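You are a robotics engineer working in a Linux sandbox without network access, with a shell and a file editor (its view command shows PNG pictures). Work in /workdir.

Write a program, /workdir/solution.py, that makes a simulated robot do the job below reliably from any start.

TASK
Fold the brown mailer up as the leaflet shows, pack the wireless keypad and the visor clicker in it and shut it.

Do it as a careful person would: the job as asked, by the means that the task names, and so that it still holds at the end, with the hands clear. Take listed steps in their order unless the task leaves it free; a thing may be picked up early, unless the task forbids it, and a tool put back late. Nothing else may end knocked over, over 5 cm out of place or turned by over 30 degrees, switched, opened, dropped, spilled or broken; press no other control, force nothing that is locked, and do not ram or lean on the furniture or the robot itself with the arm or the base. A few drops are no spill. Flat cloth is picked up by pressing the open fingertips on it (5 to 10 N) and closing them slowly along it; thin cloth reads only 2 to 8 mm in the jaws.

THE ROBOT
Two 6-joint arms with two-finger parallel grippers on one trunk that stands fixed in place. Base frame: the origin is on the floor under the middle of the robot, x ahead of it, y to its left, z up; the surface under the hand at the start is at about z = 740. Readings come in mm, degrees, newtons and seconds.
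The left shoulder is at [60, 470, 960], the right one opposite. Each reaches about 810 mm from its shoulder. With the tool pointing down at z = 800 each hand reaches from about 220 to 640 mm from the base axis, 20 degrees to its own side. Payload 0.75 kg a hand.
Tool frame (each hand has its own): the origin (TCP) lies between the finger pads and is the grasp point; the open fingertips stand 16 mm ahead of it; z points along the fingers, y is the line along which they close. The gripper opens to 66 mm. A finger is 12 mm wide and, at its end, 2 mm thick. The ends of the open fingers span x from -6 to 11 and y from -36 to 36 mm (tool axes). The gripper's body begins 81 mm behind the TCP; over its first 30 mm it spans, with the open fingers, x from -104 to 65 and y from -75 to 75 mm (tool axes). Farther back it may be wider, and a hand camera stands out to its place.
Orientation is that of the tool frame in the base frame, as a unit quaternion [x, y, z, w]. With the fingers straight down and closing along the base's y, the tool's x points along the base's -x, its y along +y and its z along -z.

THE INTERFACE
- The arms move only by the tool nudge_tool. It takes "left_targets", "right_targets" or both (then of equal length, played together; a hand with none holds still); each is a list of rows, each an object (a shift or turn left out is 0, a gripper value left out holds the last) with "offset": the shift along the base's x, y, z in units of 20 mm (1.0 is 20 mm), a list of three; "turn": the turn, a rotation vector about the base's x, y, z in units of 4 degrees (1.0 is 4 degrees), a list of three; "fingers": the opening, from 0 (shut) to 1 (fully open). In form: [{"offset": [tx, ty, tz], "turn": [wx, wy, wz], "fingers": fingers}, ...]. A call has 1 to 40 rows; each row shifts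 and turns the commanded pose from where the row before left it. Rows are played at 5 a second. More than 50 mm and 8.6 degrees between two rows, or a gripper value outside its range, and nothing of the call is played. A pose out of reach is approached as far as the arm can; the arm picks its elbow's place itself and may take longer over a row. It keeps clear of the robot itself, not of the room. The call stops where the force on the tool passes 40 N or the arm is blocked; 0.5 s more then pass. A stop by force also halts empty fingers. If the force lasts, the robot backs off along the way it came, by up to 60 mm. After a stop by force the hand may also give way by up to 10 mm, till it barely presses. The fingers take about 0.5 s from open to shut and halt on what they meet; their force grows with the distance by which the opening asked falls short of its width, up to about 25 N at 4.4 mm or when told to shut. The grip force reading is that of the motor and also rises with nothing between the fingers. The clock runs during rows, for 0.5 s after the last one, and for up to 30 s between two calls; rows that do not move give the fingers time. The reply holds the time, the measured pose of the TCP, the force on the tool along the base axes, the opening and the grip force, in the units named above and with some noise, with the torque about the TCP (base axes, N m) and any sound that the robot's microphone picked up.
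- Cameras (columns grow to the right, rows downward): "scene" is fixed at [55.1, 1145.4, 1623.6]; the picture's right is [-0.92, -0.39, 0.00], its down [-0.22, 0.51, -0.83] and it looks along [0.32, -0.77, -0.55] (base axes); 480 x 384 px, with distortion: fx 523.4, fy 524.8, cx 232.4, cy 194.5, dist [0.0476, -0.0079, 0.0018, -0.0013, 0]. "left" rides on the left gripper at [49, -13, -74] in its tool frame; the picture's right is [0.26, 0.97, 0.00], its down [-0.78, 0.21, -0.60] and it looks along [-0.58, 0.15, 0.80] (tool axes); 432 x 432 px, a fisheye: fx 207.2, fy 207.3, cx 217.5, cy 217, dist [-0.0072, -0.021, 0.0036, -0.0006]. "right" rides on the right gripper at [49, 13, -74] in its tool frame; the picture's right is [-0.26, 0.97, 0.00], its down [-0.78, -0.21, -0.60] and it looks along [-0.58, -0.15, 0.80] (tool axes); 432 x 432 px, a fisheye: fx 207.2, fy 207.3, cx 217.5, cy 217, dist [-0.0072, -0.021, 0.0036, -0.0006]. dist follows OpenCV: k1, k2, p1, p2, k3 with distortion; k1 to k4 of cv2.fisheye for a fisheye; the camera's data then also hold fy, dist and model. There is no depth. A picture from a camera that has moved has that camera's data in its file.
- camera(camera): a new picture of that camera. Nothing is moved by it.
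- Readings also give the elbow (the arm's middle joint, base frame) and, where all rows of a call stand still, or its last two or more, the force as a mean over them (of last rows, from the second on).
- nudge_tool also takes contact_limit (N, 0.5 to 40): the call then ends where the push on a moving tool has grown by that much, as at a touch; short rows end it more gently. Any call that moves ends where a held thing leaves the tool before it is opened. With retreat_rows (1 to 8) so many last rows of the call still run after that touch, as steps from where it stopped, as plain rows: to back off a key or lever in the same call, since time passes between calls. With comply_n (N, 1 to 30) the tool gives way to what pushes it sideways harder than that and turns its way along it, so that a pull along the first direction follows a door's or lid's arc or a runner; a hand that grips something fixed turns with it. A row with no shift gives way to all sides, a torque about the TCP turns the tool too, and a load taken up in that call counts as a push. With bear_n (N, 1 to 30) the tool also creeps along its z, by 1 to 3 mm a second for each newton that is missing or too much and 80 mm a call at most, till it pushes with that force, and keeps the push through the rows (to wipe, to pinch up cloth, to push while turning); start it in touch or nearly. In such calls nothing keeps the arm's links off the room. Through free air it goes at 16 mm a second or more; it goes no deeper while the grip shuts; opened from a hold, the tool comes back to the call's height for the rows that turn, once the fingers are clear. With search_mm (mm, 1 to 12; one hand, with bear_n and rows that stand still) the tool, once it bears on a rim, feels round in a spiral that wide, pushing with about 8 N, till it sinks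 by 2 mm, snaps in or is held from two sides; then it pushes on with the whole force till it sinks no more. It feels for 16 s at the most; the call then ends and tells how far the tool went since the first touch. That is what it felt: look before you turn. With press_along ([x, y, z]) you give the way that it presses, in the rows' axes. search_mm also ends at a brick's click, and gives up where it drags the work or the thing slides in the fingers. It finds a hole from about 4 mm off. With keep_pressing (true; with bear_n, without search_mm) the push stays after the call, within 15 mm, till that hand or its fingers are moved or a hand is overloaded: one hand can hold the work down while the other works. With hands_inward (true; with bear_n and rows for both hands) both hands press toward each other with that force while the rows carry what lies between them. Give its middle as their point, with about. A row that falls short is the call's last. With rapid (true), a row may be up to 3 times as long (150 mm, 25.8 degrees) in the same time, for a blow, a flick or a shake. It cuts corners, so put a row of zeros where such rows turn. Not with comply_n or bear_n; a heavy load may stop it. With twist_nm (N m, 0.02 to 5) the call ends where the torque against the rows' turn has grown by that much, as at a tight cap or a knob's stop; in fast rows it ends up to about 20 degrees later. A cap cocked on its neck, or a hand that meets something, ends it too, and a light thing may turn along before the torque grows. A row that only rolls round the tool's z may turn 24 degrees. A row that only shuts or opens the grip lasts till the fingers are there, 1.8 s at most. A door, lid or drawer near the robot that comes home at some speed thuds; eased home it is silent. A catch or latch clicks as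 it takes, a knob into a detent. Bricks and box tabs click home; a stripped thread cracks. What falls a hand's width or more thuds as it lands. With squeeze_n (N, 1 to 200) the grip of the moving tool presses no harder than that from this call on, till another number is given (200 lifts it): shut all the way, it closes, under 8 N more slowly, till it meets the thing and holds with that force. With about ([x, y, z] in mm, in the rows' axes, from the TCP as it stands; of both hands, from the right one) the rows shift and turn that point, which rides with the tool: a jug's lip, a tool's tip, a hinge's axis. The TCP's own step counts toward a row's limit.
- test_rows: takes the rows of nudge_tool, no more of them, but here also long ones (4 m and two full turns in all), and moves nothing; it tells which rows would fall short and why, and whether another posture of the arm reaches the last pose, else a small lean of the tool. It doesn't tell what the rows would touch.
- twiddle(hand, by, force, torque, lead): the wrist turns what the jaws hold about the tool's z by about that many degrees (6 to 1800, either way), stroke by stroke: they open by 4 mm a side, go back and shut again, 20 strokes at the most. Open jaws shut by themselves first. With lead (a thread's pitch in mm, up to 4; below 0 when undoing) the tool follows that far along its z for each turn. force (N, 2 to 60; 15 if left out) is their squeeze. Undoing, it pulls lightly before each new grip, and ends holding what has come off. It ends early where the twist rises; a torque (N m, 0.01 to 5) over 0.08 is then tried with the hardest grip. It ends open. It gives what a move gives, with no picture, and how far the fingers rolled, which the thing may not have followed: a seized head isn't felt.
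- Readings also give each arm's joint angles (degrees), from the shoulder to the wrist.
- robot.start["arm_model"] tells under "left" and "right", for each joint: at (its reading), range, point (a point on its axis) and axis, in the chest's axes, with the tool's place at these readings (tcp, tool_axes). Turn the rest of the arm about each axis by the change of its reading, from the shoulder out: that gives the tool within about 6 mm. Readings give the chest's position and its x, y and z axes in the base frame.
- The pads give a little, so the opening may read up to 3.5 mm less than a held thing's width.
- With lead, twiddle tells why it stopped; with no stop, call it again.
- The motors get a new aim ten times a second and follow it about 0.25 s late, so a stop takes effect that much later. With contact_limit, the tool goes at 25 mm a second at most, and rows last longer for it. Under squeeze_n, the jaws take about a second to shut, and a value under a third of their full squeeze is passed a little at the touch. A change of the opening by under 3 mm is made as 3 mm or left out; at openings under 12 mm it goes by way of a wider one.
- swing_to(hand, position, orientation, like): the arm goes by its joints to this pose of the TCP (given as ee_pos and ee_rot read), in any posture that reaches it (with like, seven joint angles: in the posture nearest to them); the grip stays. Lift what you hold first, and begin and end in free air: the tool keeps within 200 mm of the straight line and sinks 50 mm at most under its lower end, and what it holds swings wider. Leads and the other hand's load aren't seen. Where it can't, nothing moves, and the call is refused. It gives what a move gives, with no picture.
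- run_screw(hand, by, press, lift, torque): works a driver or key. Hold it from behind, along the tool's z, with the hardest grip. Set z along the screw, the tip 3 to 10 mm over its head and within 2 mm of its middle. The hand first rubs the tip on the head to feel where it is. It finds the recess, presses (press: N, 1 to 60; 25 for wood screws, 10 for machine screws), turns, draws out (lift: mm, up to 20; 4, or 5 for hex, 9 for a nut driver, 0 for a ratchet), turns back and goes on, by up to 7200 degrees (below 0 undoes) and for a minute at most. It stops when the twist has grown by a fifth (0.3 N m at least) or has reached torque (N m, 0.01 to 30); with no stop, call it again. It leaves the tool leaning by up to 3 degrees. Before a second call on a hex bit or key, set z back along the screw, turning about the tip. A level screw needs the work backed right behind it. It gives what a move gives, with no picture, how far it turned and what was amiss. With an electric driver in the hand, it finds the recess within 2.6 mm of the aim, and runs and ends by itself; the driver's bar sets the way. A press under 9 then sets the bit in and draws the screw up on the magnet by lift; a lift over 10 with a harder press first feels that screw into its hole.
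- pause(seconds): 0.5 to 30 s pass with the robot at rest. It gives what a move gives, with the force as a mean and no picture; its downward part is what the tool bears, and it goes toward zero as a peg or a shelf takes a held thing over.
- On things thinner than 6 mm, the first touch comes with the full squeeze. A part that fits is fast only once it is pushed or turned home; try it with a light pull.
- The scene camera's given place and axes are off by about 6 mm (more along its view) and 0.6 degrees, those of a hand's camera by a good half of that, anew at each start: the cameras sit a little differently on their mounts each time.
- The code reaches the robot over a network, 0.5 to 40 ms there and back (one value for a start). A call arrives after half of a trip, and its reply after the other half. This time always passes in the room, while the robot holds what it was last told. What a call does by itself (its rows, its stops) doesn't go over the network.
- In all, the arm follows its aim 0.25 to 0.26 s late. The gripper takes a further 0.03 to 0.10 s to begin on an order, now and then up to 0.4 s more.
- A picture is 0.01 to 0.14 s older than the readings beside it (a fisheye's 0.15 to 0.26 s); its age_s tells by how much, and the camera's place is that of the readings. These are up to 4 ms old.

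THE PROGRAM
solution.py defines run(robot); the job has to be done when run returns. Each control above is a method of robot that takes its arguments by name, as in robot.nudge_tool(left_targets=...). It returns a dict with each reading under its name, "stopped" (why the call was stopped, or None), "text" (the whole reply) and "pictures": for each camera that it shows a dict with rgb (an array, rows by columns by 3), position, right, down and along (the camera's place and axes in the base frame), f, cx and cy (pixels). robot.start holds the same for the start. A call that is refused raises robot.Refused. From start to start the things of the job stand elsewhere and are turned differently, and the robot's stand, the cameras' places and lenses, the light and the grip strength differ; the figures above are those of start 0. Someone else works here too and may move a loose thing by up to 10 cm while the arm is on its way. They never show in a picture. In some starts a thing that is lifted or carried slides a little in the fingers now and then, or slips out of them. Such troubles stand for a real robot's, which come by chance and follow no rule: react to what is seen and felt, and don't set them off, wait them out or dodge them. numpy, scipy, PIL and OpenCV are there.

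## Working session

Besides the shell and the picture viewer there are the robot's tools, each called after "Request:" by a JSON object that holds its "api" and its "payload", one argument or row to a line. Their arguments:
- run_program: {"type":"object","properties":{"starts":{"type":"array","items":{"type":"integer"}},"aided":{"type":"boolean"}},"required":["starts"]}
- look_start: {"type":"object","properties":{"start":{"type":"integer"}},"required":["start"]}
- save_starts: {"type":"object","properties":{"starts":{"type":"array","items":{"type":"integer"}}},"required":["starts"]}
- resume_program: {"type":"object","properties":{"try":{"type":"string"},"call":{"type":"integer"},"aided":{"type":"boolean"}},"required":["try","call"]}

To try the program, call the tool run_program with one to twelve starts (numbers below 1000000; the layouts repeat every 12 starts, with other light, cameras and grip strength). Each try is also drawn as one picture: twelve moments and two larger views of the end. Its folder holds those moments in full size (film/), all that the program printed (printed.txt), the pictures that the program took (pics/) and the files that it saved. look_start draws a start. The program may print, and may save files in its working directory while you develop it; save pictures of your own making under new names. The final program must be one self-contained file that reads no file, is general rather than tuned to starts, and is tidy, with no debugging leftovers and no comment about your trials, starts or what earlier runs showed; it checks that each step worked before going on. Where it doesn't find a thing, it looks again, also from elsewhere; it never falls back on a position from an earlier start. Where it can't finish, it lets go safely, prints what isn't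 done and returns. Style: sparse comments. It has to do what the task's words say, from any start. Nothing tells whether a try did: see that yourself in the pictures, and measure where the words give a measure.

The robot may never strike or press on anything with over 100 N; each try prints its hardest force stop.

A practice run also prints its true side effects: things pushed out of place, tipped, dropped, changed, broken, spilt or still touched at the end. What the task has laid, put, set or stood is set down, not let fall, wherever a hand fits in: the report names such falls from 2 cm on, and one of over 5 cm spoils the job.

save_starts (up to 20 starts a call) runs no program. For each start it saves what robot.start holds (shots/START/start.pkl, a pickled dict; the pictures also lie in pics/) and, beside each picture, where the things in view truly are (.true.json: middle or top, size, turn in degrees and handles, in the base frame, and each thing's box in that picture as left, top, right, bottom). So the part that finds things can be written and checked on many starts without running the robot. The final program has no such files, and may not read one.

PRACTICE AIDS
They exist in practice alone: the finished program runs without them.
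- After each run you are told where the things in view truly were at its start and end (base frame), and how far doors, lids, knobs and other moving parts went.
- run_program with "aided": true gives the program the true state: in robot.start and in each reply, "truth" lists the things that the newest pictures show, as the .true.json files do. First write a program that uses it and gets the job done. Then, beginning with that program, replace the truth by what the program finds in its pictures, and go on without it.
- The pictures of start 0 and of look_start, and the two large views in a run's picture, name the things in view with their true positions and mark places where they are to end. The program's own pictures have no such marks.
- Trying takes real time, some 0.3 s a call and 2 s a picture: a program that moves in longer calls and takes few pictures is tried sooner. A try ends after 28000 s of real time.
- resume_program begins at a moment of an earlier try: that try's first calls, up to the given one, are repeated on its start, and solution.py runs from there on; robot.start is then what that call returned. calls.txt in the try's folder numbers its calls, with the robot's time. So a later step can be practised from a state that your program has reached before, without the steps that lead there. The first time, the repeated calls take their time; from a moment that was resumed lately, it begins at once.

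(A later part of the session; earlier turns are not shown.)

Request:
{"api": "run_program", "payload": {
  "starts": [0,1,2,3,4,5,6,7,8,9,10,11],
  "aided": true
}}

```text
start 0: the program ran to its end; ended at 117 s after 70 calls; force stops 0; side effects: none; picture: runs/053_start0/film.png
truly, at the start (base frame, mm): brown mailer middle [348.0, 23.0, 741.0], turned -118.0 degrees; wireless keypad middle [548.0, -341.0, 749.0], turned 74.0 degrees; brown mailer inside top [352.0, 21.0, 743.0], turned -118.0 degrees; visor clicker middle [425.0, 338.0, 748.0], turned -137.0 degrees; brown mailer right wall top middle [276.0, -112.0, 741.0], turned to 0.0 degrees (shut 90.0, open 0.0); brown mailer right back ear middle [372.0, -114.0, 741.0], turned to 0.0 degrees (shut 90.0, open 0.0); brown mailer right inner wall middle [261.0, -141.0, 741.0], turned to 0.0 degrees (shut 90.0, open 0.0); brown mailer right outer wall middle [292.0, -82.0, 741.0], turned to -0.0 degrees (shut 90.0, open 0.0); brown mailer right lid wing middle [454.0, -146.0, 741.0], turned to 0.0 degrees (shut 90.0, open 0.0); brown mailer right front ear middle [221.0, -34.0, 741.0], turned to -0.0 degrees (shut 90.0, open 0.0); brown mailer back wall middle [425.0, -18.0, 741.0], turned to -0.0 degrees (shut 90.0, open 0.0); brown mailer left front ear middle [324.0, 161.0, 741.0], turned to -0.0 degrees (shut 90.0, open 0.0); brown mailer lid middle [500.0, -58.0, 741.0], turned to -0.0 degrees (shut 90.0, open 0.0); brown mailer front wall middle [272.0, 64.0, 741.0], turned to 0.0 degrees (shut 90.0, open 0.0); brown mailer left outer wall middle [404.0, 128.0, 741.0], turned to -0.0 degrees (shut 90.0, open 0.0); brown mailer left wall top middle [420.0, 158.0, 741.0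], turned to 0.0 degrees (shut 90.0, open 0.0)
truly, at the end (base frame, mm): brown mailer middle [348.0, 23.0, 741.0], turned -118.0 degrees; wireless keypad middle [548.0, -341.0, 749.0], turned 74.0 degrees; brown mailer inside top [352.0, 21.0, 743.0], turned -118.0 degrees; visor clicker middle [425.0, 338.0, 748.0], turned -137.0 degrees; mailer leaflet middle [654.0, 365.0, 873.0], turned -90.0 degrees; brown mailer left inner wall middle [435.0, 188.0, 741.0], turned to 0.0 degrees (shut 90.0, open 0.0); brown mailer left wall top middle [420.0, 158.0, 741.0], turned to 0.0 degrees (shut 90.0, open 0.0); brown mailer right lid wing middle [454.0, -146.0, 741.0], turned to 0.0 degrees (shut 90.0, open 0.0)
truly, parts that move: brown mailer right wall top turns from 90 (shut) to 0 (open) degrees: 0 at the start, 0 to 0 on the way, 0 at the end; brown mailer right back ear turns from 90 (shut) to 0 (open) degrees: 0 at the start, 0 to 0 on the way, 0 at the end; brown mailer right inner wall turns from 90 (shut) to 0 (open) degrees: 0 at the start, 0 to 0 on the way, 0 at the end; brown mailer right outer wall turns from 90 (shut) to 0 (open) degrees: -0 at the start, -0 to -0 on the way, -0 at the end; brown mailer right lid wing turns from 90 (shut) to 0 (open) degrees: 0 at the start, 0 to 0 on the way, 0 at the end; brown mailer right front ear turns from 90 (shut) to 0 (open) degrees: -0 at the start, -0 to -0 on the way, -0 at the end; brown mailer back wall turns from 90 (shut) to 0 (open) degrees: -0 at the start, -0 to -0 on the way, -0 at the end; brown mailer left front ear turns from 90 (shut) to 0 (open) degrees: -0 at the start, -0 to -0 on the way, -0 at the end
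True True ([654.0, 365.0, 873.0], -90.0)
skip left

start 1: the program ran to its end; ended at 102 s after 71 calls; force stops 0; side effects: none; picture: runs/053_start1/film.png
truly, at the start (base frame, mm): brown mailer middle [441.0, 10.0, 741.0], turned -153.0 degrees; wireless keypad middle [246.0, -273.0, 749.0], turned 178.0 degrees; brown mailer inside top [443.0, 6.0, 743.0], turned -153.0 degrees; visor clicker middle [696.0, 204.0, 748.0], turned -20.0 degrees; brown mailer right back ear middle [383.0, -117.0, 741.0], turned to 0.0 degrees (shut 90.0, open 0.0); brown mailer right lid wing middle [432.0, -190.0, 741.0], turned to 0.0 degrees (shut 90.0, open 0.0); brown mailer right outer wall middle [335.0, -45.0, 741.0], turned to -0.0 degrees (shut 90.0, open 0.0); brown mailer back wall middle [481.0, -68.0, 741.0], turned to -0.0 degrees (shut 90.0, open 0.0); brown mailer right wall top middle [305.0, -60.0, 741.0], turned to 0.0 degrees (shut 90.0, open 0.0); brown mailer lid middle [520.0, -143.0, 741.0], turned to -0.0 degrees (shut 90.0, open 0.0); brown mailer right inner wall middle [276.0, -75.0, 741.0], turned to 0.0 degrees (shut 90.0, open 0.0); brown mailer tuck flap middle [558.0, -216.0, 741.0], turned to -0.0 degrees (shut 90.0, open 0.0); brown mailer right front ear middle [304.0, 36.0, 741.0], turned to -0.0 degrees (shut 90.0, open 0.0); brown mailer left lid wing middle [609.0, -98.0, 741.0], turned to 0.0 degrees (shut 90.0, open 0.0); brown mailer left back ear middle [578.0, -16.0, 741.0], turned to 0.0 degrees (shut 90.0, open 0.0); brown mailer front wall middle [402.0, 87.0, 741.0], turned to 0.0 degrees (shut 90.0, open 0.0)
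truly, at the end (base frame, mm): brown mailer middle [441.0, 10.0, 741.0], turned -153.0 degrees; wireless keypad middle [246.0, -273.0, 749.0], turned 178.0 degrees; brown mailer inside top [443.0, 6.0, 743.0], turned -153.0 degrees; visor clicker middle [696.0, 204.0, 748.0], turned -20.0 degrees; brown mailer tuck flap middle [558.0, -216.0, 741.0], turned to -0.0 degrees (shut 90.0, open 0.0); brown mailer right lid wing middle [432.0, -190.0, 741.0], turned to 0.0 degrees (shut 90.0, open 0.0)
truly, parts that move: brown mailer right back ear turns from 90 (shut) to 0 (open) degrees: 0 at the start, 0 to 0 on the way, 0 at the end; brown mailer right lid wing turns from 90 (shut) to 0 (open) degrees: 0 at the start, 0 to 0 on the way, 0 at the end; brown mailer right outer wall turns from 90 (shut) to 0 (open) degrees: -0 at the start, -0 to -0 on the way, -0 at the end; brown mailer back wall turns from 90 (shut) to 0 (open) degrees: -0 at the start, -0 to -0 on the way, -0 at the end; brown mailer right wall top turns from 90 (shut) to 0 (open) degrees: 0 at the start, 0 to 0 on the way, 0 at the end; brown mailer lid turns from 90 (shut) to 0 (open) degrees: -0 at the start, -0 to -0 on the way, -0 at the end; brown mailer right inner wall turns from 90 (shut) to 0 (open) degrees: 0 at the start, 0 to 0 on the way, 0 at the end; brown mailer tuck flap turns from 90 (shut) to 0 (open) degrees: -0 at the start, -0 to -0 on the way, -0 at the end
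True True None

start 2: the program ran to its end; ended at 114 s after 71 calls; force stops 0; side effects: none; picture: runs/053_start2/film.png
truly, at the start (base frame, mm): brown mailer middle [429.0, -14.0, 741.0], turned -140.0 degrees; wireless keypad middle [366.0, -286.0, 749.0], turned -157.0 degrees; brown mailer inside top [431.0, -17.0, 743.0], turned -140.0 degrees; visor clicker middle [714.0, 194.0, 748.0], turned -56.0 degrees; brown mailer right back ear middle [399.0, -150.0, 741.0], turned to 0.0 degrees (shut 90.0, open 0.0); brown mailer right lid wing middle [463.0, -211.0, 741.0], turned to 0.0 degrees (shut 90.0, open 0.0); brown mailer right inner wall middle [286.0, -133.0, 741.0], turned to 0.0 degrees (shut 90.0, open 0.0); brown mailer right wall top middle [311.0, -112.0, 741.0], turned to 0.0 degrees (shut 90.0, open 0.0); brown mailer right outer wall middle [337.0, -90.0, 741.0], turned to -0.0 degrees (shut 90.0, open 0.0); brown mailer back wall middle [485.0, -81.0, 741.0], turned to -0.0 degrees (shut 90.0, open 0.0); brown mailer lid middle [539.0, -146.0, 741.0], turned to -0.0 degrees (shut 90.0, open 0.0); brown mailer right front ear middle [289.0, -19.0, 741.0], turned to -0.0 degrees (shut 90.0, open 0.0); brown mailer tuck flap middle [592.0, -209.0, 741.0], turned to -0.0 degrees (shut 90.0, open 0.0); brown mailer front wall middle [373.0, 53.0, 741.0], turned to 0.0 degrees (shut 90.0, open 0.0); brown mailer left lid wing middle [616.0, -83.0, 741.0], turned to 0.0 degrees (shut 90.0, open 0.0); brown mailer left back ear middle [568.0, -9.0, 741.0], turned to 0.0 degrees (shut 90.0, open 0.0)
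truly, at the end (base frame, mm): brown mailer middle [429.0, -14.0, 741.0], turned -140.0 degrees; wireless keypad middle [366.0, -286.0, 749.0], turned -157.0 degrees; brown mailer inside top [431.0, -17.0, 743.0], turned -140.0 degrees; visor clicker middle [714.0, 194.0, 748.0], turned -56.0 degrees; brown mailer right lid wing middle [463.0, -211.0, 741.0], turned to 0.0 degrees (shut 90.0, open 0.0); brown mailer tuck flap middle [592.0, -209.0, 741.0], turned to -0.0 degrees (shut 90.0, open 0.0); brown mailer right back ear middle [399.0, -150.0, 741.0], turned to 0.0 degrees (shut 90.0, open 0.0)
truly, parts that move: brown mailer right back ear turns from 90 (shut) to 0 (open) degrees: 0 at the start, 0 to 0 on the way, 0 at the end; brown mailer right lid wing turns from 90 (shut) to 0 (open) degrees: 0 at the start, 0 to 0 on the way, 0 at the end; brown mailer right inner wall turns from 90 (shut) to 0 (open) degrees: 0 at the start, 0 to 0 on the way, 0 at the end; brown mailer right wall top turns from 90 (shut) to 0 (open) degrees: 0 at the start, 0 to 0 on the way, 0 at the end; brown mailer right outer wall turns from 90 (shut) to 0 (open) degrees: -0 at the start, -0 to -0 on the way, -0 at the end; brown mailer back wall turns from 90 (shut) to 0 (open) degrees: -0 at the start, -0 to -0 on the way, -0 at the end; brown mailer lid turns from 90 (shut) to 0 (open) degrees: -0 at the start, -0 to -0 on the way, -0 at the end; brown mailer right front ear turns from 90 (shut) to 0 (open) degrees: -0 at the start, -0 to -0 on the way, -0 at the end
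True True None

start 3: the program ran to its end; ended at 106 s after 67 calls; force stops 0; side effects: none; picture: runs/053_start3/film.png
truly, at the start (base frame, mm): brown mailer middle [339.0, -68.0, 741.0], turned -140.0 degrees; wireless keypad middle [284.0, -339.0, 749.0], turned 80.0 degrees; brown mailer inside top [341.0, -71.0, 743.0], turned -140.0 degrees; visor clicker middle [663.0, 124.0, 748.0], turned -143.0 degrees; brown mailer right lid wing middle [374.0, -265.0, 741.0], turned to 0.0 degrees (shut 90.0, open 0.0); brown mailer lid middle [450.0, -200.0, 741.0], turned to -0.0 degrees (shut 90.0, open 0.0); brown mailer right back ear middle [310.0, -205.0, 741.0], turned to 0.0 degrees (shut 90.0, open 0.0); brown mailer tuck flap middle [502.0, -263.0, 741.0], turned to -0.0 degrees (shut 90.0, open 0.0); brown mailer back wall middle [395.0, -135.0, 741.0], turned to -0.0 degrees (shut 90.0, open 0.0); brown mailer right outer wall middle [248.0, -145.0, 741.0], turned to -0.0 degrees (shut 90.0, open 0.0); brown mailer left lid wing middle [526.0, -137.0, 741.0], turned to 0.0 degrees (shut 90.0, open 0.0); brown mailer right wall top middle [222.0, -167.0, 741.0], turned to 0.0 degrees (shut 90.0, open 0.0); brown mailer right inner wall middle [196.0, -188.0, 741.0], turned to 0.0 degrees (shut 90.0, open 0.0); brown mailer left back ear middle [478.0, -63.0, 741.0], turned to 0.0 degrees (shut 90.0, open 0.0); brown mailer right front ear middle [200.0, -73.0, 741.0], turned to -0.0 degrees (shut 90.0, open 0.0); brown mailer left outer wall middle [430.0, 8.0, 741.0], turned to -0.0 degrees (shut 90.0, open 0.0)
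truly, at the end (base frame, mm): brown mailer middle [339.0, -68.0, 741.0], turned -140.0 degrees; wireless keypad middle [284.0, -339.0, 749.0], turned 80.0 degrees; brown mailer inside top [341.0, -71.0, 743.0], turned -140.0 degrees; visor clicker middle [663.0, 124.0, 748.0], turned -143.0 degrees; brown mailer tuck flap middle [502.0, -263.0, 741.0], turned to -0.0 degrees (shut 90.0, open 0.0); brown mailer right lid wing middle [374.0, -265.0, 741.0], turned to 0.0 degrees (shut 90.0, open 0.0); brown mailer lid middle [450.0, -200.0, 741.0], turned to -0.0 degrees (shut 90.0, open 0.0); brown mailer right back ear middle [310.0, -205.0, 741.0], turned to 0.0 degrees (shut 90.0, open 0.0)
truly, parts that move: brown mailer right lid wing turns from 90 (shut) to 0 (open) degrees: 0 at the start, 0 to 0 on the way, 0 at the end; brown mailer lid turns from 90 (shut) to 0 (open) degrees: -0 at the start, -0 to -0 on the way, -0 at the end; brown mailer right back ear turns from 90 (shut) to 0 (open) degrees: 0 at the start, 0 to 0 on the way, 0 at the end; brown mailer tuck flap turns from 90 (shut) to 0 (open) degrees: -0 at the start, -0 to -0 on the way, -0 at the end; brown mailer back wall turns from 90 (shut) to 0 (open) degrees: -0 at the start, -0 to -0 on the way, -0 at the end; brown mailer right outer wall turns from 90 (shut) to 0 (open) degrees: -0 at the start, -0 to -0 on the way, -0 at the end; brown mailer left lid wing turns from 90 (shut) to 0 (open) degrees: 0 at the start, 0 to 0 on the way, 0 at the end; brown mailer right wall top turns from 90 (shut) to 0 (open) degrees: 0 at the start, 0 to 0 on the way, 0 at the end
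True True None
skip left
skip left

start 4: the program ran to its end; ended at 110 s after 63 calls; force stops 0; side effects: none; picture: runs/053_start4/film.png
truly, at the start (base frame, mm): brown mailer middle [313.0, 128.0, 741.0], turned -108.0 degrees; wireless keypad middle [417.0, -181.0, 749.0], turned 27.0 degrees; brown mailer inside top [316.0, 127.0, 743.0], turned -108.0 degrees; visor clicker middle [473.0, 342.0, 748.0], turned -16.0 degrees; brown mailer left inner wall middle [371.0, 305.0, 741.0], turned to 0.0 degrees (shut 90.0, open 0.0); brown mailer left wall top middle [360.0, 274.0, 741.0], turned to 0.0 degrees (shut 90.0, open 0.0); brown mailer left outer wall middle [350.0, 241.0, 741.0], turned to -0.0 degrees (shut 90.0, open 0.0); brown mailer left back ear middle [428.0, 206.0, 741.0], turned to 0.0 degrees (shut 90.0, open 0.0); brown mailer right wall top middle [265.0, -17.0, 741.0], turned to 0.0 degrees (shut 90.0, open 0.0); brown mailer right outer wall middle [275.0, 15.0, 741.0], turned to -0.0 degrees (shut 90.0, open 0.0); brown mailer right inner wall middle [254.0, -48.0, 741.0], turned to 0.0 degrees (shut 90.0, open 0.0); brown mailer right back ear middle [360.0, -3.0, 741.0], turned to 0.0 degrees (shut 90.0, open 0.0); brown mailer left front ear middle [266.0, 260.0, 741.0], turned to -0.0 degrees (shut 90.0, open 0.0); brown mailer right front ear middle [197.0, 51.0, 741.0], turned to -0.0 degrees (shut 90.0, open 0.0); brown mailer left lid wing middle [508.0, 169.0, 741.0], turned to 0.0 degrees (shut 90.0, open 0.0); brown mailer right lid wing middle [446.0, -20.0, 741.0], turned to 0.0 degrees (shut 90.0, open 0.0)
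truly, at the end (base frame, mm): brown mailer middle [313.0, 128.0, 741.0], turned -108.0 degrees; wireless keypad middle [417.0, -181.0, 749.0], turned 27.0 degrees; brown mailer inside top [316.0, 127.0, 743.0], turned -108.0 degrees; visor clicker middle [473.0, 342.0, 748.0], turned -16.0 degrees; mailer leaflet middle [654.0, 465.0, 873.0], turned -90.0 degrees; brown mailer left inner wall middle [371.0, 305.0, 741.0], turned to 0.0 degrees (shut 90.0, open 0.0); brown mailer left wall top middle [360.0, 274.0, 741.0], turned to 0.0 degrees (shut 90.0, open 0.0); brown mailer left outer wall middle [350.0, 241.0, 741.0], turned to -0.0 degrees (shut 90.0, open 0.0); brown mailer left back ear middle [428.0, 206.0, 741.0], turned to 0.0 degrees (shut 90.0, open 0.0); brown mailer left front ear middle [266.0, 260.0, 741.0], turned to -0.0 degrees (shut 90.0, open 0.0); brown mailer left lid wing middle [508.0, 169.0, 741.0], turned to 0.0 degrees (shut 90.0, open 0.0)
truly, parts that move: brown mailer left inner wall turns from 90 (shut) to 0 (open) degrees: 0 at the start, 0 to 0 on the way, 0 at the end; brown mailer left wall top turns from 90 (shut) to 0 (open) degrees: 0 at the start, 0 to 0 on the way, 0 at the end; brown mailer left outer wall turns from 90 (shut) to 0 (open) degrees: -0 at the start, -0 to -0 on the way, -0 at the end; brown mailer left back ear turns from 90 (shut) to 0 (open) degrees: 0 at the start, 0 to 0 on the way, 0 at the end; brown mailer right wall top turns from 90 (shut) to 0 (open) degrees: 0 at the start, 0 to 0 on the way, 0 at the end; brown mailer right outer wall turns from 90 (shut) to 0 (open) degrees: -0 at the start, -0 to -0 on the way, -0 at the end; brown mailer right inner wall turns from 90 (shut) to 0 (open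) degrees: 0 at the start, 0 to 0 on the way, 0 at the end; brown mailer right back ear turns from 90 (shut) to 0 (open) degrees: 0 at the start, 0 to 0 on the way, 0 at the end
True True ([654.0, 465.0, 873.0], -90.0)
skip left
skip right
skip right

start 5: the program ran to its end; ended at 115 s after 69 calls; force stops 0; side effects: none; picture: runs/053_start5/film.png
truly, at the start (base frame, mm): brown mailer middle [357.0, 73.0, 741.0], turned -106.0 degrees; wireless keypad middle [471.0, -181.0, 749.0], turned -104.0 degrees; brown mailer inside top [360.0, 72.0, 743.0], turned -106.0 degrees; visor clicker middle [456.0, 426.0, 748.0], turned -152.0 degrees; brown mailer left inner wall middle [407.0, 252.0, 741.0], turned to 0.0 degrees (shut 90.0, open 0.0); brown mailer left wall top middle [398.0, 220.0, 741.0], turned to 0.0 degrees (shut 90.0, open 0.0); brown mailer left outer wall middle [389.0, 188.0, 741.0], turned to -0.0 degrees (shut 90.0, open 0.0); brown mailer left front ear middle [304.0, 202.0, 741.0], turned to -0.0 degrees (shut 90.0, open 0.0); brown mailer left back ear middle [469.0, 156.0, 741.0], turned to 0.0 degrees (shut 90.0, open 0.0); brown mailer right outer wall middle [324.0, -41.0, 741.0], turned to -0.0 degrees (shut 90.0, open 0.0); brown mailer right wall top middle [315.0, -74.0, 741.0], turned to 0.0 degrees (shut 90.0, open 0.0); brown mailer right front ear middle [244.0, -9.0, 741.0], turned to -0.0 degrees (shut 90.0, open 0.0); brown mailer right inner wall middle [306.0, -106.0, 741.0], turned to 0.0 degrees (shut 90.0, open 0.0); brown mailer front wall middle [273.0, 97.0, 741.0], turned to 0.0 degrees (shut 90.0, open 0.0); brown mailer left lid wing middle [550.0, 122.0, 741.0], turned to 0.0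 degrees (shut 90.0, open 0.0); brown mailer right back ear middle [409.0, -56.0, 741.0], turned to 0.0 degrees (shut 90.0, open 0.0)
truly, at the end (base frame, mm): brown mailer middle [357.0, 73.0, 741.0], turned -106.0 degrees; wireless keypad middle [471.0, -181.0, 749.0], turned -104.0 degrees; brown mailer inside top [360.0, 72.0, 743.0], turned -106.0 degrees; visor clicker middle [456.0, 426.0, 748.0], turned -152.0 degrees; mailer leaflet middle [654.0, 465.0, 873.0], turned -90.0 degrees; brown mailer left inner wall middle [407.0, 252.0, 741.0], turned to 0.0 degrees (shut 90.0, open 0.0); brown mailer left wall top middle [398.0, 220.0, 741.0], turned to 0.0 degrees (shut 90.0, open 0.0); brown mailer left outer wall middle [389.0, 188.0, 741.0], turned to -0.0 degrees (shut 90.0, open 0.0); brown mailer left front ear middle [304.0, 202.0, 741.0], turned to -0.0 degrees (shut 90.0, open 0.0); brown mailer left back ear middle [469.0, 156.0, 741.0], turned to 0.0 degrees (shut 90.0, open 0.0)
truly, parts that move: brown mailer left inner wall turns from 90 (shut) to 0 (open) degrees: 0 at the start, 0 to 0 on the way, 0 at the end; brown mailer left wall top turns from 90 (shut) to 0 (open) degrees: 0 at the start, 0 to 0 on the way, 0 at the end; brown mailer left outer wall turns from 90 (shut) to 0 (open) degrees: -0 at the start, -0 to -0 on the way, -0 at the end; brown mailer left front ear turns from 90 (shut) to 0 (open) degrees: -0 at the start, -0 to -0 on the way, -0 at the end; brown mailer left back ear turns from 90 (shut) to 0 (open) degrees: 0 at the start, 0 to 0 on the way, 0 at the end; brown mailer right outer wall turns from 90 (shut) to 0 (open) degrees: -0 at the start, -0 to -0 on the way, -0 at the end; brown mailer right wall top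 turns from 90 (shut) to 0 (open) degrees: 0 at the start, 0 to 0 on the way, 0 at the end; brown mailer right front ear turns from 90 (shut) to 0 (open) degrees: -0 at the start, -0 to -0 on the way, -0 at the end
True True ([654.0, 465.0, 873.0], -90.0)
skip right

start 6: the program ran to its end; ended at 120 s after 72 calls; force stops 0; side effects: none; picture: runs/053_start6/film.png
truly, at the start (base frame, mm): brown mailer middle [331.0, 96.0, 741.0], turned -111.0 degrees; wireless keypad middle [470.0, -185.0, 749.0], turned 13.0 degrees; brown mailer inside top [334.0, 94.0, 743.0], turned -111.0 degrees; visor clicker middle [436.0, 369.0, 748.0], turned 82.0 degrees; brown mailer right outer wall middle [288.0, -15.0, 741.0], turned to -0.0 degrees (shut 90.0, open 0.0); brown mailer right wall top middle [275.0, -47.0, 741.0], turned to 0.0 degrees (shut 90.0, open 0.0); brown mailer right inner wall middle [263.0, -78.0, 741.0], turned to 0.0 degrees (shut 90.0, open 0.0); brown mailer right front ear middle [211.0, 24.0, 741.0], turned to -0.0 degrees (shut 90.0, open 0.0); brown mailer right back ear middle [371.0, -38.0, 741.0], turned to 0.0 degrees (shut 90.0, open 0.0); brown mailer left front ear middle [291.0, 229.0, 741.0], turned to -0.0 degrees (shut 90.0, open 0.0); brown mailer left outer wall middle [374.0, 206.0, 741.0], turned to -0.0 degrees (shut 90.0, open 0.0); brown mailer front wall middle [250.0, 127.0, 741.0], turned to 0.0 degrees (shut 90.0, open 0.0); brown mailer left wall top middle [386.0, 238.0, 741.0], turned to 0.0 degrees (shut 90.0, open 0.0); brown mailer back wall middle [412.0, 64.0, 741.0], turned to -0.0 degrees (shut 90.0, open 0.0); brown mailer left inner wall middle [398.0, 269.0, 741.0], turned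 to 0.0 degrees (shut 90.0, open 0.0); brown mailer right lid wing middle [456.0, -60.0, 741.0], turned to 0.0 degrees (shut 90.0, open 0.0)
truly, at the end (base frame, mm): brown mailer middle [331.0, 96.0, 741.0], turned -111.0 degrees; wireless keypad middle [470.0, -185.0, 749.0], turned 13.0 degrees; brown mailer inside top [334.0, 94.0, 743.0], turned -111.0 degrees; visor clicker middle [436.0, 369.0, 748.0], turned 82.0 degrees; mailer leaflet middle [654.0, 465.0, 873.0], turned -90.0 degrees; brown mailer left inner wall middle [398.0, 269.0, 741.0], turned to 0.0 degrees (shut 90.0, open 0.0); brown mailer left wall top middle [386.0, 238.0, 741.0], turned to 0.0 degrees (shut 90.0, open 0.0); brown mailer left outer wall middle [374.0, 206.0, 741.0], turned to -0.0 degrees (shut 90.0, open 0.0); brown mailer left front ear middle [291.0, 229.0, 741.0], turned to -0.0 degrees (shut 90.0, open 0.0); brown mailer left back ear middle [450.0, 167.0, 741.0], turned to 0.0 degrees (shut 90.0, open 0.0)
truly, parts that move: brown mailer right outer wall turns from 90 (shut) to 0 (open) degrees: -0 at the start, -0 to -0 on the way, -0 at the end; brown mailer right wall top turns from 90 (shut) to 0 (open) degrees: 0 at the start, 0 to 0 on the way, 0 at the end; brown mailer right inner wall turns from 90 (shut) to 0 (open) degrees: 0 at the start, 0 to 0 on the way, 0 at the end; brown mailer right front ear turns from 90 (shut) to 0 (open) degrees: -0 at the start, -0 to -0 on the way, -0 at the end; brown mailer right back ear turns from 90 (shut) to 0 (open) degrees: 0 at the start, 0 to 0 on the way, 0 at the end; brown mailer left front ear turns from 90 (shut) to 0 (open) degrees: -0 at the start, -0 to -0 on the way, -0 at the end; brown mailer left outer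 wall turns from 90 (shut) to 0 (open) degrees: -0 at the start, -0 to -0 on the way, -0 at the end; brown mailer front wall turns from 90 (shut) to 0 (open) degrees: 0 at the start, 0 to 0 on the way, 0 at the end
True True ([654.0, 465.0, 873.0], -90.0)

start 7: the program ran to its end; ended at 115 s after 70 calls; force stops 0; side effects: none; picture: runs/053_start7/film.png
truly, at the start (base frame, mm): brown mailer middle [315.0, 5.0, 741.0], turned -84.0 degrees; wireless keypad middle [530.0, -281.0, 749.0], turned -144.0 degrees; brown mailer inside top [319.0, 5.0, 743.0], turned -84.0 degrees; visor clicker middle [429.0, 254.0, 748.0], turned 108.0 degrees; brown mailer left wall top middle [300.0, 157.0, 741.0], turned to 0.0 degrees (shut 90.0, open 0.0); brown mailer left inner wall middle [296.0, 190.0, 741.0], turned to 0.0 degrees (shut 90.0, open 0.0); brown mailer right front ear middle [240.0, -113.0, 741.0], turned to -0.0 degrees (shut 90.0, open 0.0); brown mailer left outer wall middle [303.0, 123.0, 741.0], turned to -0.0 degrees (shut 90.0, open 0.0); brown mailer right outer wall middle [327.0, -114.0, 741.0], turned to -0.0 degrees (shut 90.0, open 0.0); brown mailer right wall top middle [330.0, -148.0, 741.0], turned to 0.0 degrees (shut 90.0, open 0.0); brown mailer left back ear middle [389.0, 122.0, 741.0], turned to 0.0 degrees (shut 90.0, open 0.0); brown mailer right inner wall middle [333.0, -181.0, 741.0], turned to 0.0 degrees (shut 90.0, open 0.0); brown mailer front wall middle [228.0, -4.0, 741.0], turned to 0.0 degrees (shut 90.0, open 0.0); brown mailer left front ear middle [219.0, 105.0, 741.0], turned to -0.0 degrees (shut 90.0, open 0.0); brown mailer right back ear middle [411.0, -96.0, 741.0], turned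 to 0.0 degrees (shut 90.0, open 0.0); brown mailer left lid wing middle [477.0, 121.0, 741.0], turned to 0.0 degrees (shut 90.0, open 0.0)
truly, at the end (base frame, mm): brown mailer middle [315.0, 5.0, 741.0], turned -84.0 degrees; wireless keypad middle [530.0, -281.0, 749.0], turned -144.0 degrees; brown mailer inside top [319.0, 5.0, 743.0], turned -84.0 degrees; visor clicker middle [429.0, 254.0, 748.0], turned 108.0 degrees; mailer leaflet middle [659.0, 360.0, 873.0], turned -89.0 degrees; brown mailer right inner wall middle [333.0, -181.0, 741.0], turned to 0.0 degrees (shut 90.0, open 0.0); brown mailer left inner wall middle [296.0, 190.0, 741.0], turned to 0.0 degrees (shut 90.0, open 0.0)
truly, parts that move: brown mailer left wall top turns from 90 (shut) to 0 (open) degrees: 0 at the start, 0 to 0 on the way, 0 at the end; brown mailer left inner wall turns from 90 (shut) to 0 (open) degrees: 0 at the start, 0 to 0 on the way, 0 at the end; brown mailer right front ear turns from 90 (shut) to 0 (open) degrees: -0 at the start, -0 to -0 on the way, -0 at the end; brown mailer left outer wall turns from 90 (shut) to 0 (open) degrees: -0 at the start, -0 to -0 on the way, -0 at the end; brown mailer right outer wall turns from 90 (shut) to 0 (open) degrees: -0 at the start, -0 to -0 on the way, -0 at the end; brown mailer right wall top turns from 90 (shut) to 0 (open) degrees: 0 at the start, 0 to 0 on the way, 0 at the end; brown mailer left back ear turns from 90 (shut) to 0 (open) degrees: 0 at the start, 0 to 0 on the way, 0 at the end; brown mailer right inner wall turns from 90 (shut) to 0 (open) degrees: 0 at the start, 0 to 0 on the way, 0 at the end
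True True ([659.0, 360.0, 873.0], -89.0)
skip left

start 8: the program ran to its end; ended at 114 s after 69 calls; force stops 0; side effects: none; picture: runs/053_start8/film.png
truly, at the start (base frame, mm): brown mailer middle [326.0, 230.0, 741.0], turned -111.0 degrees; wireless keypad middle [424.0, -112.0, 749.0], turned -139.0 degrees; brown mailer inside top [330.0, 228.0, 743.0], turned -111.0 degrees; visor clicker middle [478.0, 489.0, 748.0], turned -10.0 degrees; brown mailer right inner wall middle [260.0, 56.0, 741.0], turned to 0.0 degrees (shut 90.0, open 0.0); brown mailer right wall top middle [272.0, 87.0, 741.0], turned to 0.0 degrees (shut 90.0, open 0.0); brown mailer right outer wall middle [284.0, 118.0, 741.0], turned to -0.0 degrees (shut 90.0, open 0.0); brown mailer right back ear middle [367.0, 96.0, 741.0], turned to 0.0 degrees (shut 90.0, open 0.0); brown mailer right front ear middle [207.0, 157.0, 741.0], turned to -0.0 degrees (shut 90.0, open 0.0); brown mailer left inner wall middle [393.0, 403.0, 741.0], turned to 0.0 degrees (shut 90.0, open 0.0); brown mailer left wall top middle [381.0, 372.0, 741.0], turned to 0.0 degrees (shut 90.0, open 0.0); brown mailer right lid wing middle [453.0, 75.0, 741.0], turned to 0.0 degrees (shut 90.0, open 0.0); brown mailer left front ear middle [286.0, 363.0, 741.0], turned to -0.0 degrees (shut 90.0, open 0.0); brown mailer left outer wall middle [369.0, 341.0, 741.0], turned to -0.0 degrees (shut 90.0, open 0.0); brown mailer back wall middle [408.0, 198.0, 741.0], turned to -0.0 degrees (shut 90.0, open 0.0); brown mailer front wall middle [245.0, 261.0, 741.0], turned to 0.0 degrees (shut 90.0, open 0.0)
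truly, at the end (base frame, mm): brown mailer middle [326.0, 230.0, 741.0], turned -111.0 degrees; wireless keypad middle [424.0, -112.0, 749.0], turned -139.0 degrees; brown mailer inside top [330.0, 228.0, 743.0], turned -111.0 degrees; visor clicker middle [478.0, 489.0, 748.0], turned -10.0 degrees; brown mailer left inner wall middle [393.0, 403.0, 741.0], turned to 0.0 degrees (shut 90.0, open 0.0); mailer leaflet middle [654.0, 565.0, 873.0], turned -90.0 degrees; brown mailer left wall top middle [381.0, 372.0, 741.0], turned to 0.0 degrees (shut 90.0, open 0.0); brown mailer left outer wall middle [369.0, 341.0, 741.0], turned to -0.0 degrees (shut 90.0, open 0.0); brown mailer left back ear middle [446.0, 302.0, 741.0], turned to 0.0 degrees (shut 90.0, open 0.0); brown mailer left front ear middle [286.0, 363.0, 741.0], turned to -0.0 degrees (shut 90.0, open 0.0); brown mailer left lid wing middle [524.0, 261.0, 741.0], turned to 0.0 degrees (shut 90.0, open 0.0); brown mailer back wall middle [408.0, 198.0, 741.0], turned to -0.0 degrees (shut 90.0, open 0.0); brown mailer front wall middle [245.0, 261.0, 741.0], turned to 0.0 degrees (shut 90.0, open 0.0); brown mailer lid middle [488.0, 168.0, 741.0], turned to -0.0 degrees (shut 90.0, open 0.0)
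truly, parts that move: brown mailer right inner wall turns from 90 (shut) to 0 (open) degrees: 0 at the start, 0 to 0 on the way, 0 at the end; brown mailer right wall top turns from 90 (shut) to 0 (open) degrees: 0 at the start, 0 to 0 on the way, 0 at the end; brown mailer right outer wall turns from 90 (shut) to 0 (open) degrees: -0 at the start, -0 to -0 on the way, -0 at the end; brown mailer right back ear turns from 90 (shut) to 0 (open) degrees: 0 at the start, 0 to 0 on the way, 0 at the end; brown mailer right front ear turns from 90 (shut) to 0 (open) degrees: -0 at the start, -0 to -0 on the way, -0 at the end; brown mailer left inner wall turns from 90 (shut) to 0 (open) degrees: 0 at the start, 0 to 0 on the way, 0 at the end; brown mailer left wall top turns from 90 (shut) to 0 (open) degrees: 0 at the start, 0 to 0 on the way, 0 at the end; brown mailer right lid wing turns from 90 (shut) to 0 (open) degrees: 0 at the start, 0 to 0 on the way, 0 at the end
True True ([654.0, 565.0, 873.0], -90.0)
skip right

start 9: the program ran to its end; ended at 118 s after 73 calls; force stops 0; side effects: none; picture: runs/053_start9/film.png
truly, at the start (base frame, mm): brown mailer middle [309.0, 34.0, 741.0], turned -94.0 degrees; wireless keypad middle [499.0, -308.0, 749.0], turned -143.0 degrees; brown mailer inside top [313.0, 33.0, 743.0], turned -94.0 degrees; visor clicker middle [303.0, 350.0, 748.0], turned 119.0 degrees; brown mailer right wall top middle [298.0, -119.0, 741.0], turned to 0.0 degrees (shut 90.0, open 0.0); brown mailer right inner wall middle [295.0, -152.0, 741.0], turned to 0.0 degrees (shut 90.0, open 0.0); brown mailer right outer wall middle [300.0, -85.0, 741.0], turned to -0.0 degrees (shut 90.0, open 0.0); brown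 mailer right back ear middle [386.0, -83.0, 741.0], turned to 0.0 degrees (shut 90.0, open 0.0); brown mailer left wall top middle [321.0, 186.0, 741.0], turned to 0.0 degrees (shut 90.0, open 0.0); brown mailer left inner wall middle [324.0, 219.0, 741.0], turned to 0.0 degrees (shut 90.0, open 0.0); brown mailer left back ear middle [403.0, 137.0, 741.0], turned to 0.0 degrees (shut 90.0, open 0.0); brown mailer left outer wall middle [319.0, 152.0, 741.0], turned to -0.0 degrees (shut 90.0, open 0.0); brown mailer right front ear middle [216.0, -69.0, 741.0], turned to -0.0 degrees (shut 90.0, open 0.0); brown mailer right lid wing middle [474.0, -79.0, 741.0], turned to 0.0 degrees (shut 90.0, open 0.0); brown mailer left lid wing middle [490.0, 119.0, 741.0], turned to 0.0 degrees (shut 90.0, open 0.0); brown mailer back wall middle [396.0, 27.0, 741.0], turned to -0.0 degrees (shut 90.0, open 0.0)
truly, at the end (base frame, mm): brown mailer middle [309.0, 34.0, 741.0], turned -94.0 degrees; wireless keypad middle [499.0, -308.0, 749.0], turned -143.0 degrees; brown mailer inside top [313.0, 33.0, 743.0], turned -94.0 degrees; visor clicker middle [303.0, 350.0, 748.0], turned 119.0 degrees; mailer leaflet middle [654.0, 365.0, 873.0], turned -90.0 degrees; brown mailer left inner wall middle [324.0, 219.0, 741.0], turned to 0.0 degrees (shut 90.0, open 0.0); brown mailer left wall top middle [321.0, 186.0, 741.0], turned to 0.0 degrees (shut 90.0, open 0.0)
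truly, parts that move: brown mailer right wall top turns from 90 (shut) to 0 (open) degrees: 0 at the start, 0 to 0 on the way, 0 at the end; brown mailer right inner wall turns from 90 (shut) to 0 (open) degrees: 0 at the start, 0 to 0 on the way, 0 at the end; brown mailer right outer wall turns from 90 (shut) to 0 (open) degrees: -0 at the start, -0 to -0 on the way, -0 at the end; brown mailer right back ear turns from 90 (shut) to 0 (open) degrees: 0 at the start, 0 to 0 on the way, 0 at the end; brown mailer left wall top turns from 90 (shut) to 0 (open) degrees: 0 at the start, 0 to 0 on the way, 0 at the end; brown mailer left inner wall turns from 90 (shut) to 0 (open) degrees: 0 at the start, 0 to 0 on the way, 0 at the end; brown mailer left back ear turns from 90 (shut) to 0 (open) degrees: 0 at the start, 0 to 0 on the way, 0 at the end; brown mailer left outer wall turns from 90 (shut) to 0 (open) degrees: -0 at the start, -0 to -0 on the way, -0 at the end
True True ([654.0, 365.0, 873.0], -90.0)

start 10: the program ran to its end; ended at 106 s after 71 calls; force stops 0; side effects: none; picture: runs/053_start10/film.png
truly, at the start (base frame, mm): brown mailer middle [442.0, -8.0, 741.0], turned -145.0 degrees; wireless keypad middle [355.0, -295.0, 749.0], turned -79.0 degrees; brown mailer inside top [444.0, -11.0, 743.0], turned -145.0 degrees; visor clicker middle [677.0, 215.0, 748.0], turned -93.0 degrees; brown mailer right back ear middle [402.0, -141.0, 741.0], turned to 0.0 degrees (shut 90.0, open 0.0); brown mailer right lid wing middle [461.0, -206.0, 741.0], turned to 0.0 degrees (shut 90.0, open 0.0); brown mailer right wall top middle [317.0, -96.0, 741.0], turned to 0.0 degrees (shut 90.0, open 0.0); brown mailer right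 inner wall middle [290.0, -116.0, 741.0], turned to 0.0 degrees (shut 90.0, open 0.0); brown mailer right outer wall middle [345.0, -77.0, 741.0], turned to -0.0 degrees (shut 90.0, open 0.0); brown mailer back wall middle [492.0, -79.0, 741.0], turned to -0.0 degrees (shut 90.0, open 0.0); brown mailer lid middle [542.0, -148.0, 741.0], turned to -0.0 degrees (shut 90.0, open 0.0); brown mailer right front ear middle [303.0, -2.0, 741.0], turned to -0.0 degrees (shut 90.0, open 0.0); brown mailer tuck flap middle [589.0, -215.0, 741.0], turned to -0.0 degrees (shut 90.0, open 0.0); brown mailer front wall middle [392.0, 63.0, 741.0], turned to 0.0 degrees (shut 90.0, open 0.0); brown mailer left lid wing middle [623.0, -91.0, 741.0], turned to 0.0 degrees (shut 90.0, open 0.0); brown mailer left back ear middle [581.0, -14.0, 741.0], turned to 0.0 degrees (shut 90.0, open 0.0)
truly, at the end (base frame, mm): brown mailer middle [442.0, -8.0, 741.0], turned -145.0 degrees; wireless keypad middle [355.0, -295.0, 749.0], turned -79.0 degrees; brown mailer inside top [444.0, -11.0, 743.0], turned -145.0 degrees; visor clicker middle [677.0, 215.0, 748.0], turned -93.0 degrees; brown mailer right lid wing middle [461.0, -206.0, 741.0], turned to 0.0 degrees (shut 90.0, open 0.0); brown mailer tuck flap middle [589.0, -215.0, 741.0], turned to -0.0 degrees (shut 90.0, open 0.0)
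truly, parts that move: brown mailer right back ear turns from 90 (shut) to 0 (open) degrees: 0 at the start, 0 to 0 on the way, 0 at the end; brown mailer right lid wing turns from 90 (shut) to 0 (open) degrees: 0 at the start, 0 to 0 on the way, 0 at the end; brown mailer right wall top turns from 90 (shut) to 0 (open) degrees: 0 at the start, 0 to 0 on the way, 0 at the end; brown mailer right inner wall turns from 90 (shut) to 0 (open) degrees: 0 at the start, 0 to 0 on the way, 0 at the end; brown mailer right outer wall turns from 90 (shut) to 0 (open) degrees: -0 at the start, -0 to -0 on the way, -0 at the end; brown mailer back wall turns from 90 (shut) to 0 (open) degrees: -0 at the start, -0 to -0 on the way, -0 at the end; brown mailer lid turns from 90 (shut) to 0 (open) degrees: -0 at the start, -0 to -0 on the way, -0 at the end; brown mailer right front ear turns from 90 (shut) to 0 (open) degrees: -0 at the start, -0 to -0 on the way, -0 at the end
True True None

start 11: the program ran to its end; ended at 119 s after 70 calls; force stops 0; side effects: none; picture: runs/053_start11/film.png
truly, at the start (base frame, mm): brown mailer middle [240.0, 119.0, 741.0], turned -88.0 degrees; wireless keypad middle [450.0, -162.0, 749.0], turned 43.0 degrees; brown mailer inside top [244.0, 120.0, 743.0], turned -88.0 degrees; visor clicker middle [347.0, 335.0, 748.0], turned 41.0 degrees; mailer leaflet middle [554.0, 415.0, 873.0], turned -90.0 degrees; brown mailer right back ear middle [330.0, 13.0, 741.0], turned to 0.0 degrees (shut 90.0, open 0.0); brown mailer right lid wing middle [417.0, 27.0, 742.0], turned to 0.0 degrees (shut 90.0, open 0.0); brown mailer right outer wall middle [245.0, 0.0, 742.0], turned to 0.0 degrees (shut 90.0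, open 0.0); brown mailer right wall top middle [246.0, -33.0, 742.0], turned to -0.0 degrees (shut 90.0, open 0.0); brown mailer left lid wing middle [409.0, 225.0, 742.0], turned to 0.0 degrees (shut 90.0, open 0.0); brown mailer right inner wall middle [247.0, -67.0, 742.0], turned to 0.0 degrees (shut 90.0, open 0.0); brown mailer back wall middle [327.0, 123.0, 741.0], turned to 0.0 degrees (shut 90.0, open 0.0); brown mailer left back ear middle [321.0, 232.0, 742.0], turned to 0.0 degrees (shut 90.0, open 0.0); brown mailer lid middle [412.0, 126.0, 742.0], turned to 0.0 degrees (shut 90.0, open 0.0); brown mailer left inner wall middle [233.0, 305.0, 742.0], turned to 0.0 degrees (shut 90.0, open 0.0); brown mailer left wall top middle [234.0, 272.0, 742.0], turned to -0.0 degrees (shut 90.0, open 0.0)
truly, at the end (base frame, mm): brown mailer middle [240.0, 119.0, 741.0], turned -88.0 degrees; wireless keypad middle [450.0, -162.0, 749.0], turned 43.0 degrees; brown mailer inside top [244.0, 120.0, 743.0], turned -88.0 degrees; visor clicker middle [347.0, 335.0, 748.0], turned 41.0 degrees; mailer leaflet middle [554.0, 415.0, 873.0], turned -90.0 degrees; brown mailer left lid wing middle [409.0, 225.0, 742.0], turned to 0.0 degrees (shut 90.0, open 0.0); brown mailer left back ear middle [321.0, 232.0, 742.0], turned to 0.0 degrees (shut 90.0, open 0.0); brown mailer left inner wall middle [233.0, 305.0, 742.0], turned to 0.0 degrees (shut 90.0, open 0.0); brown mailer left wall top middle [234.0, 272.0, 742.0], turned to -0.0 degrees (shut 90.0, open 0.0)
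truly, parts that move: brown mailer right back ear turns from 90 (shut) to 0 (open) degrees: 0 at the start, 0 to 0 on the way, 0 at the end; brown mailer right lid wing turns from 90 (shut) to 0 (open) degrees: 0 at the start, 0 to 0 on the way, 0 at the end; brown mailer right outer wall turns from 90 (shut) to 0 (open) degrees: 0 at the start, 0 to 0 on the way, 0 at the end; brown mailer right wall top turns from 90 (shut) to 0 (open) degrees: -0 at the start, -0 to -0 on the way, -0 at the end; brown mailer left lid wing turns from 90 (shut) to 0 (open) degrees: 0 at the start, 0 to 0 on the way, 0 at the end; brown mailer right inner wall turns from 90 (shut) to 0 (open) degrees: 0 at the start, 0 to 0 on the way, 0 at the end; brown mailer back wall turns from 90 (shut) to 0 (open) degrees: 0 at the start, 0 to 0 on the way, 0 at the end; brown mailer left back ear turns from 90 (shut) to 0 (open) degrees: 0 at the start, 0 to 0 on the way, 0 at the end
True True ([554.0, 415.0, 873.0], -90.0)
skip right
```

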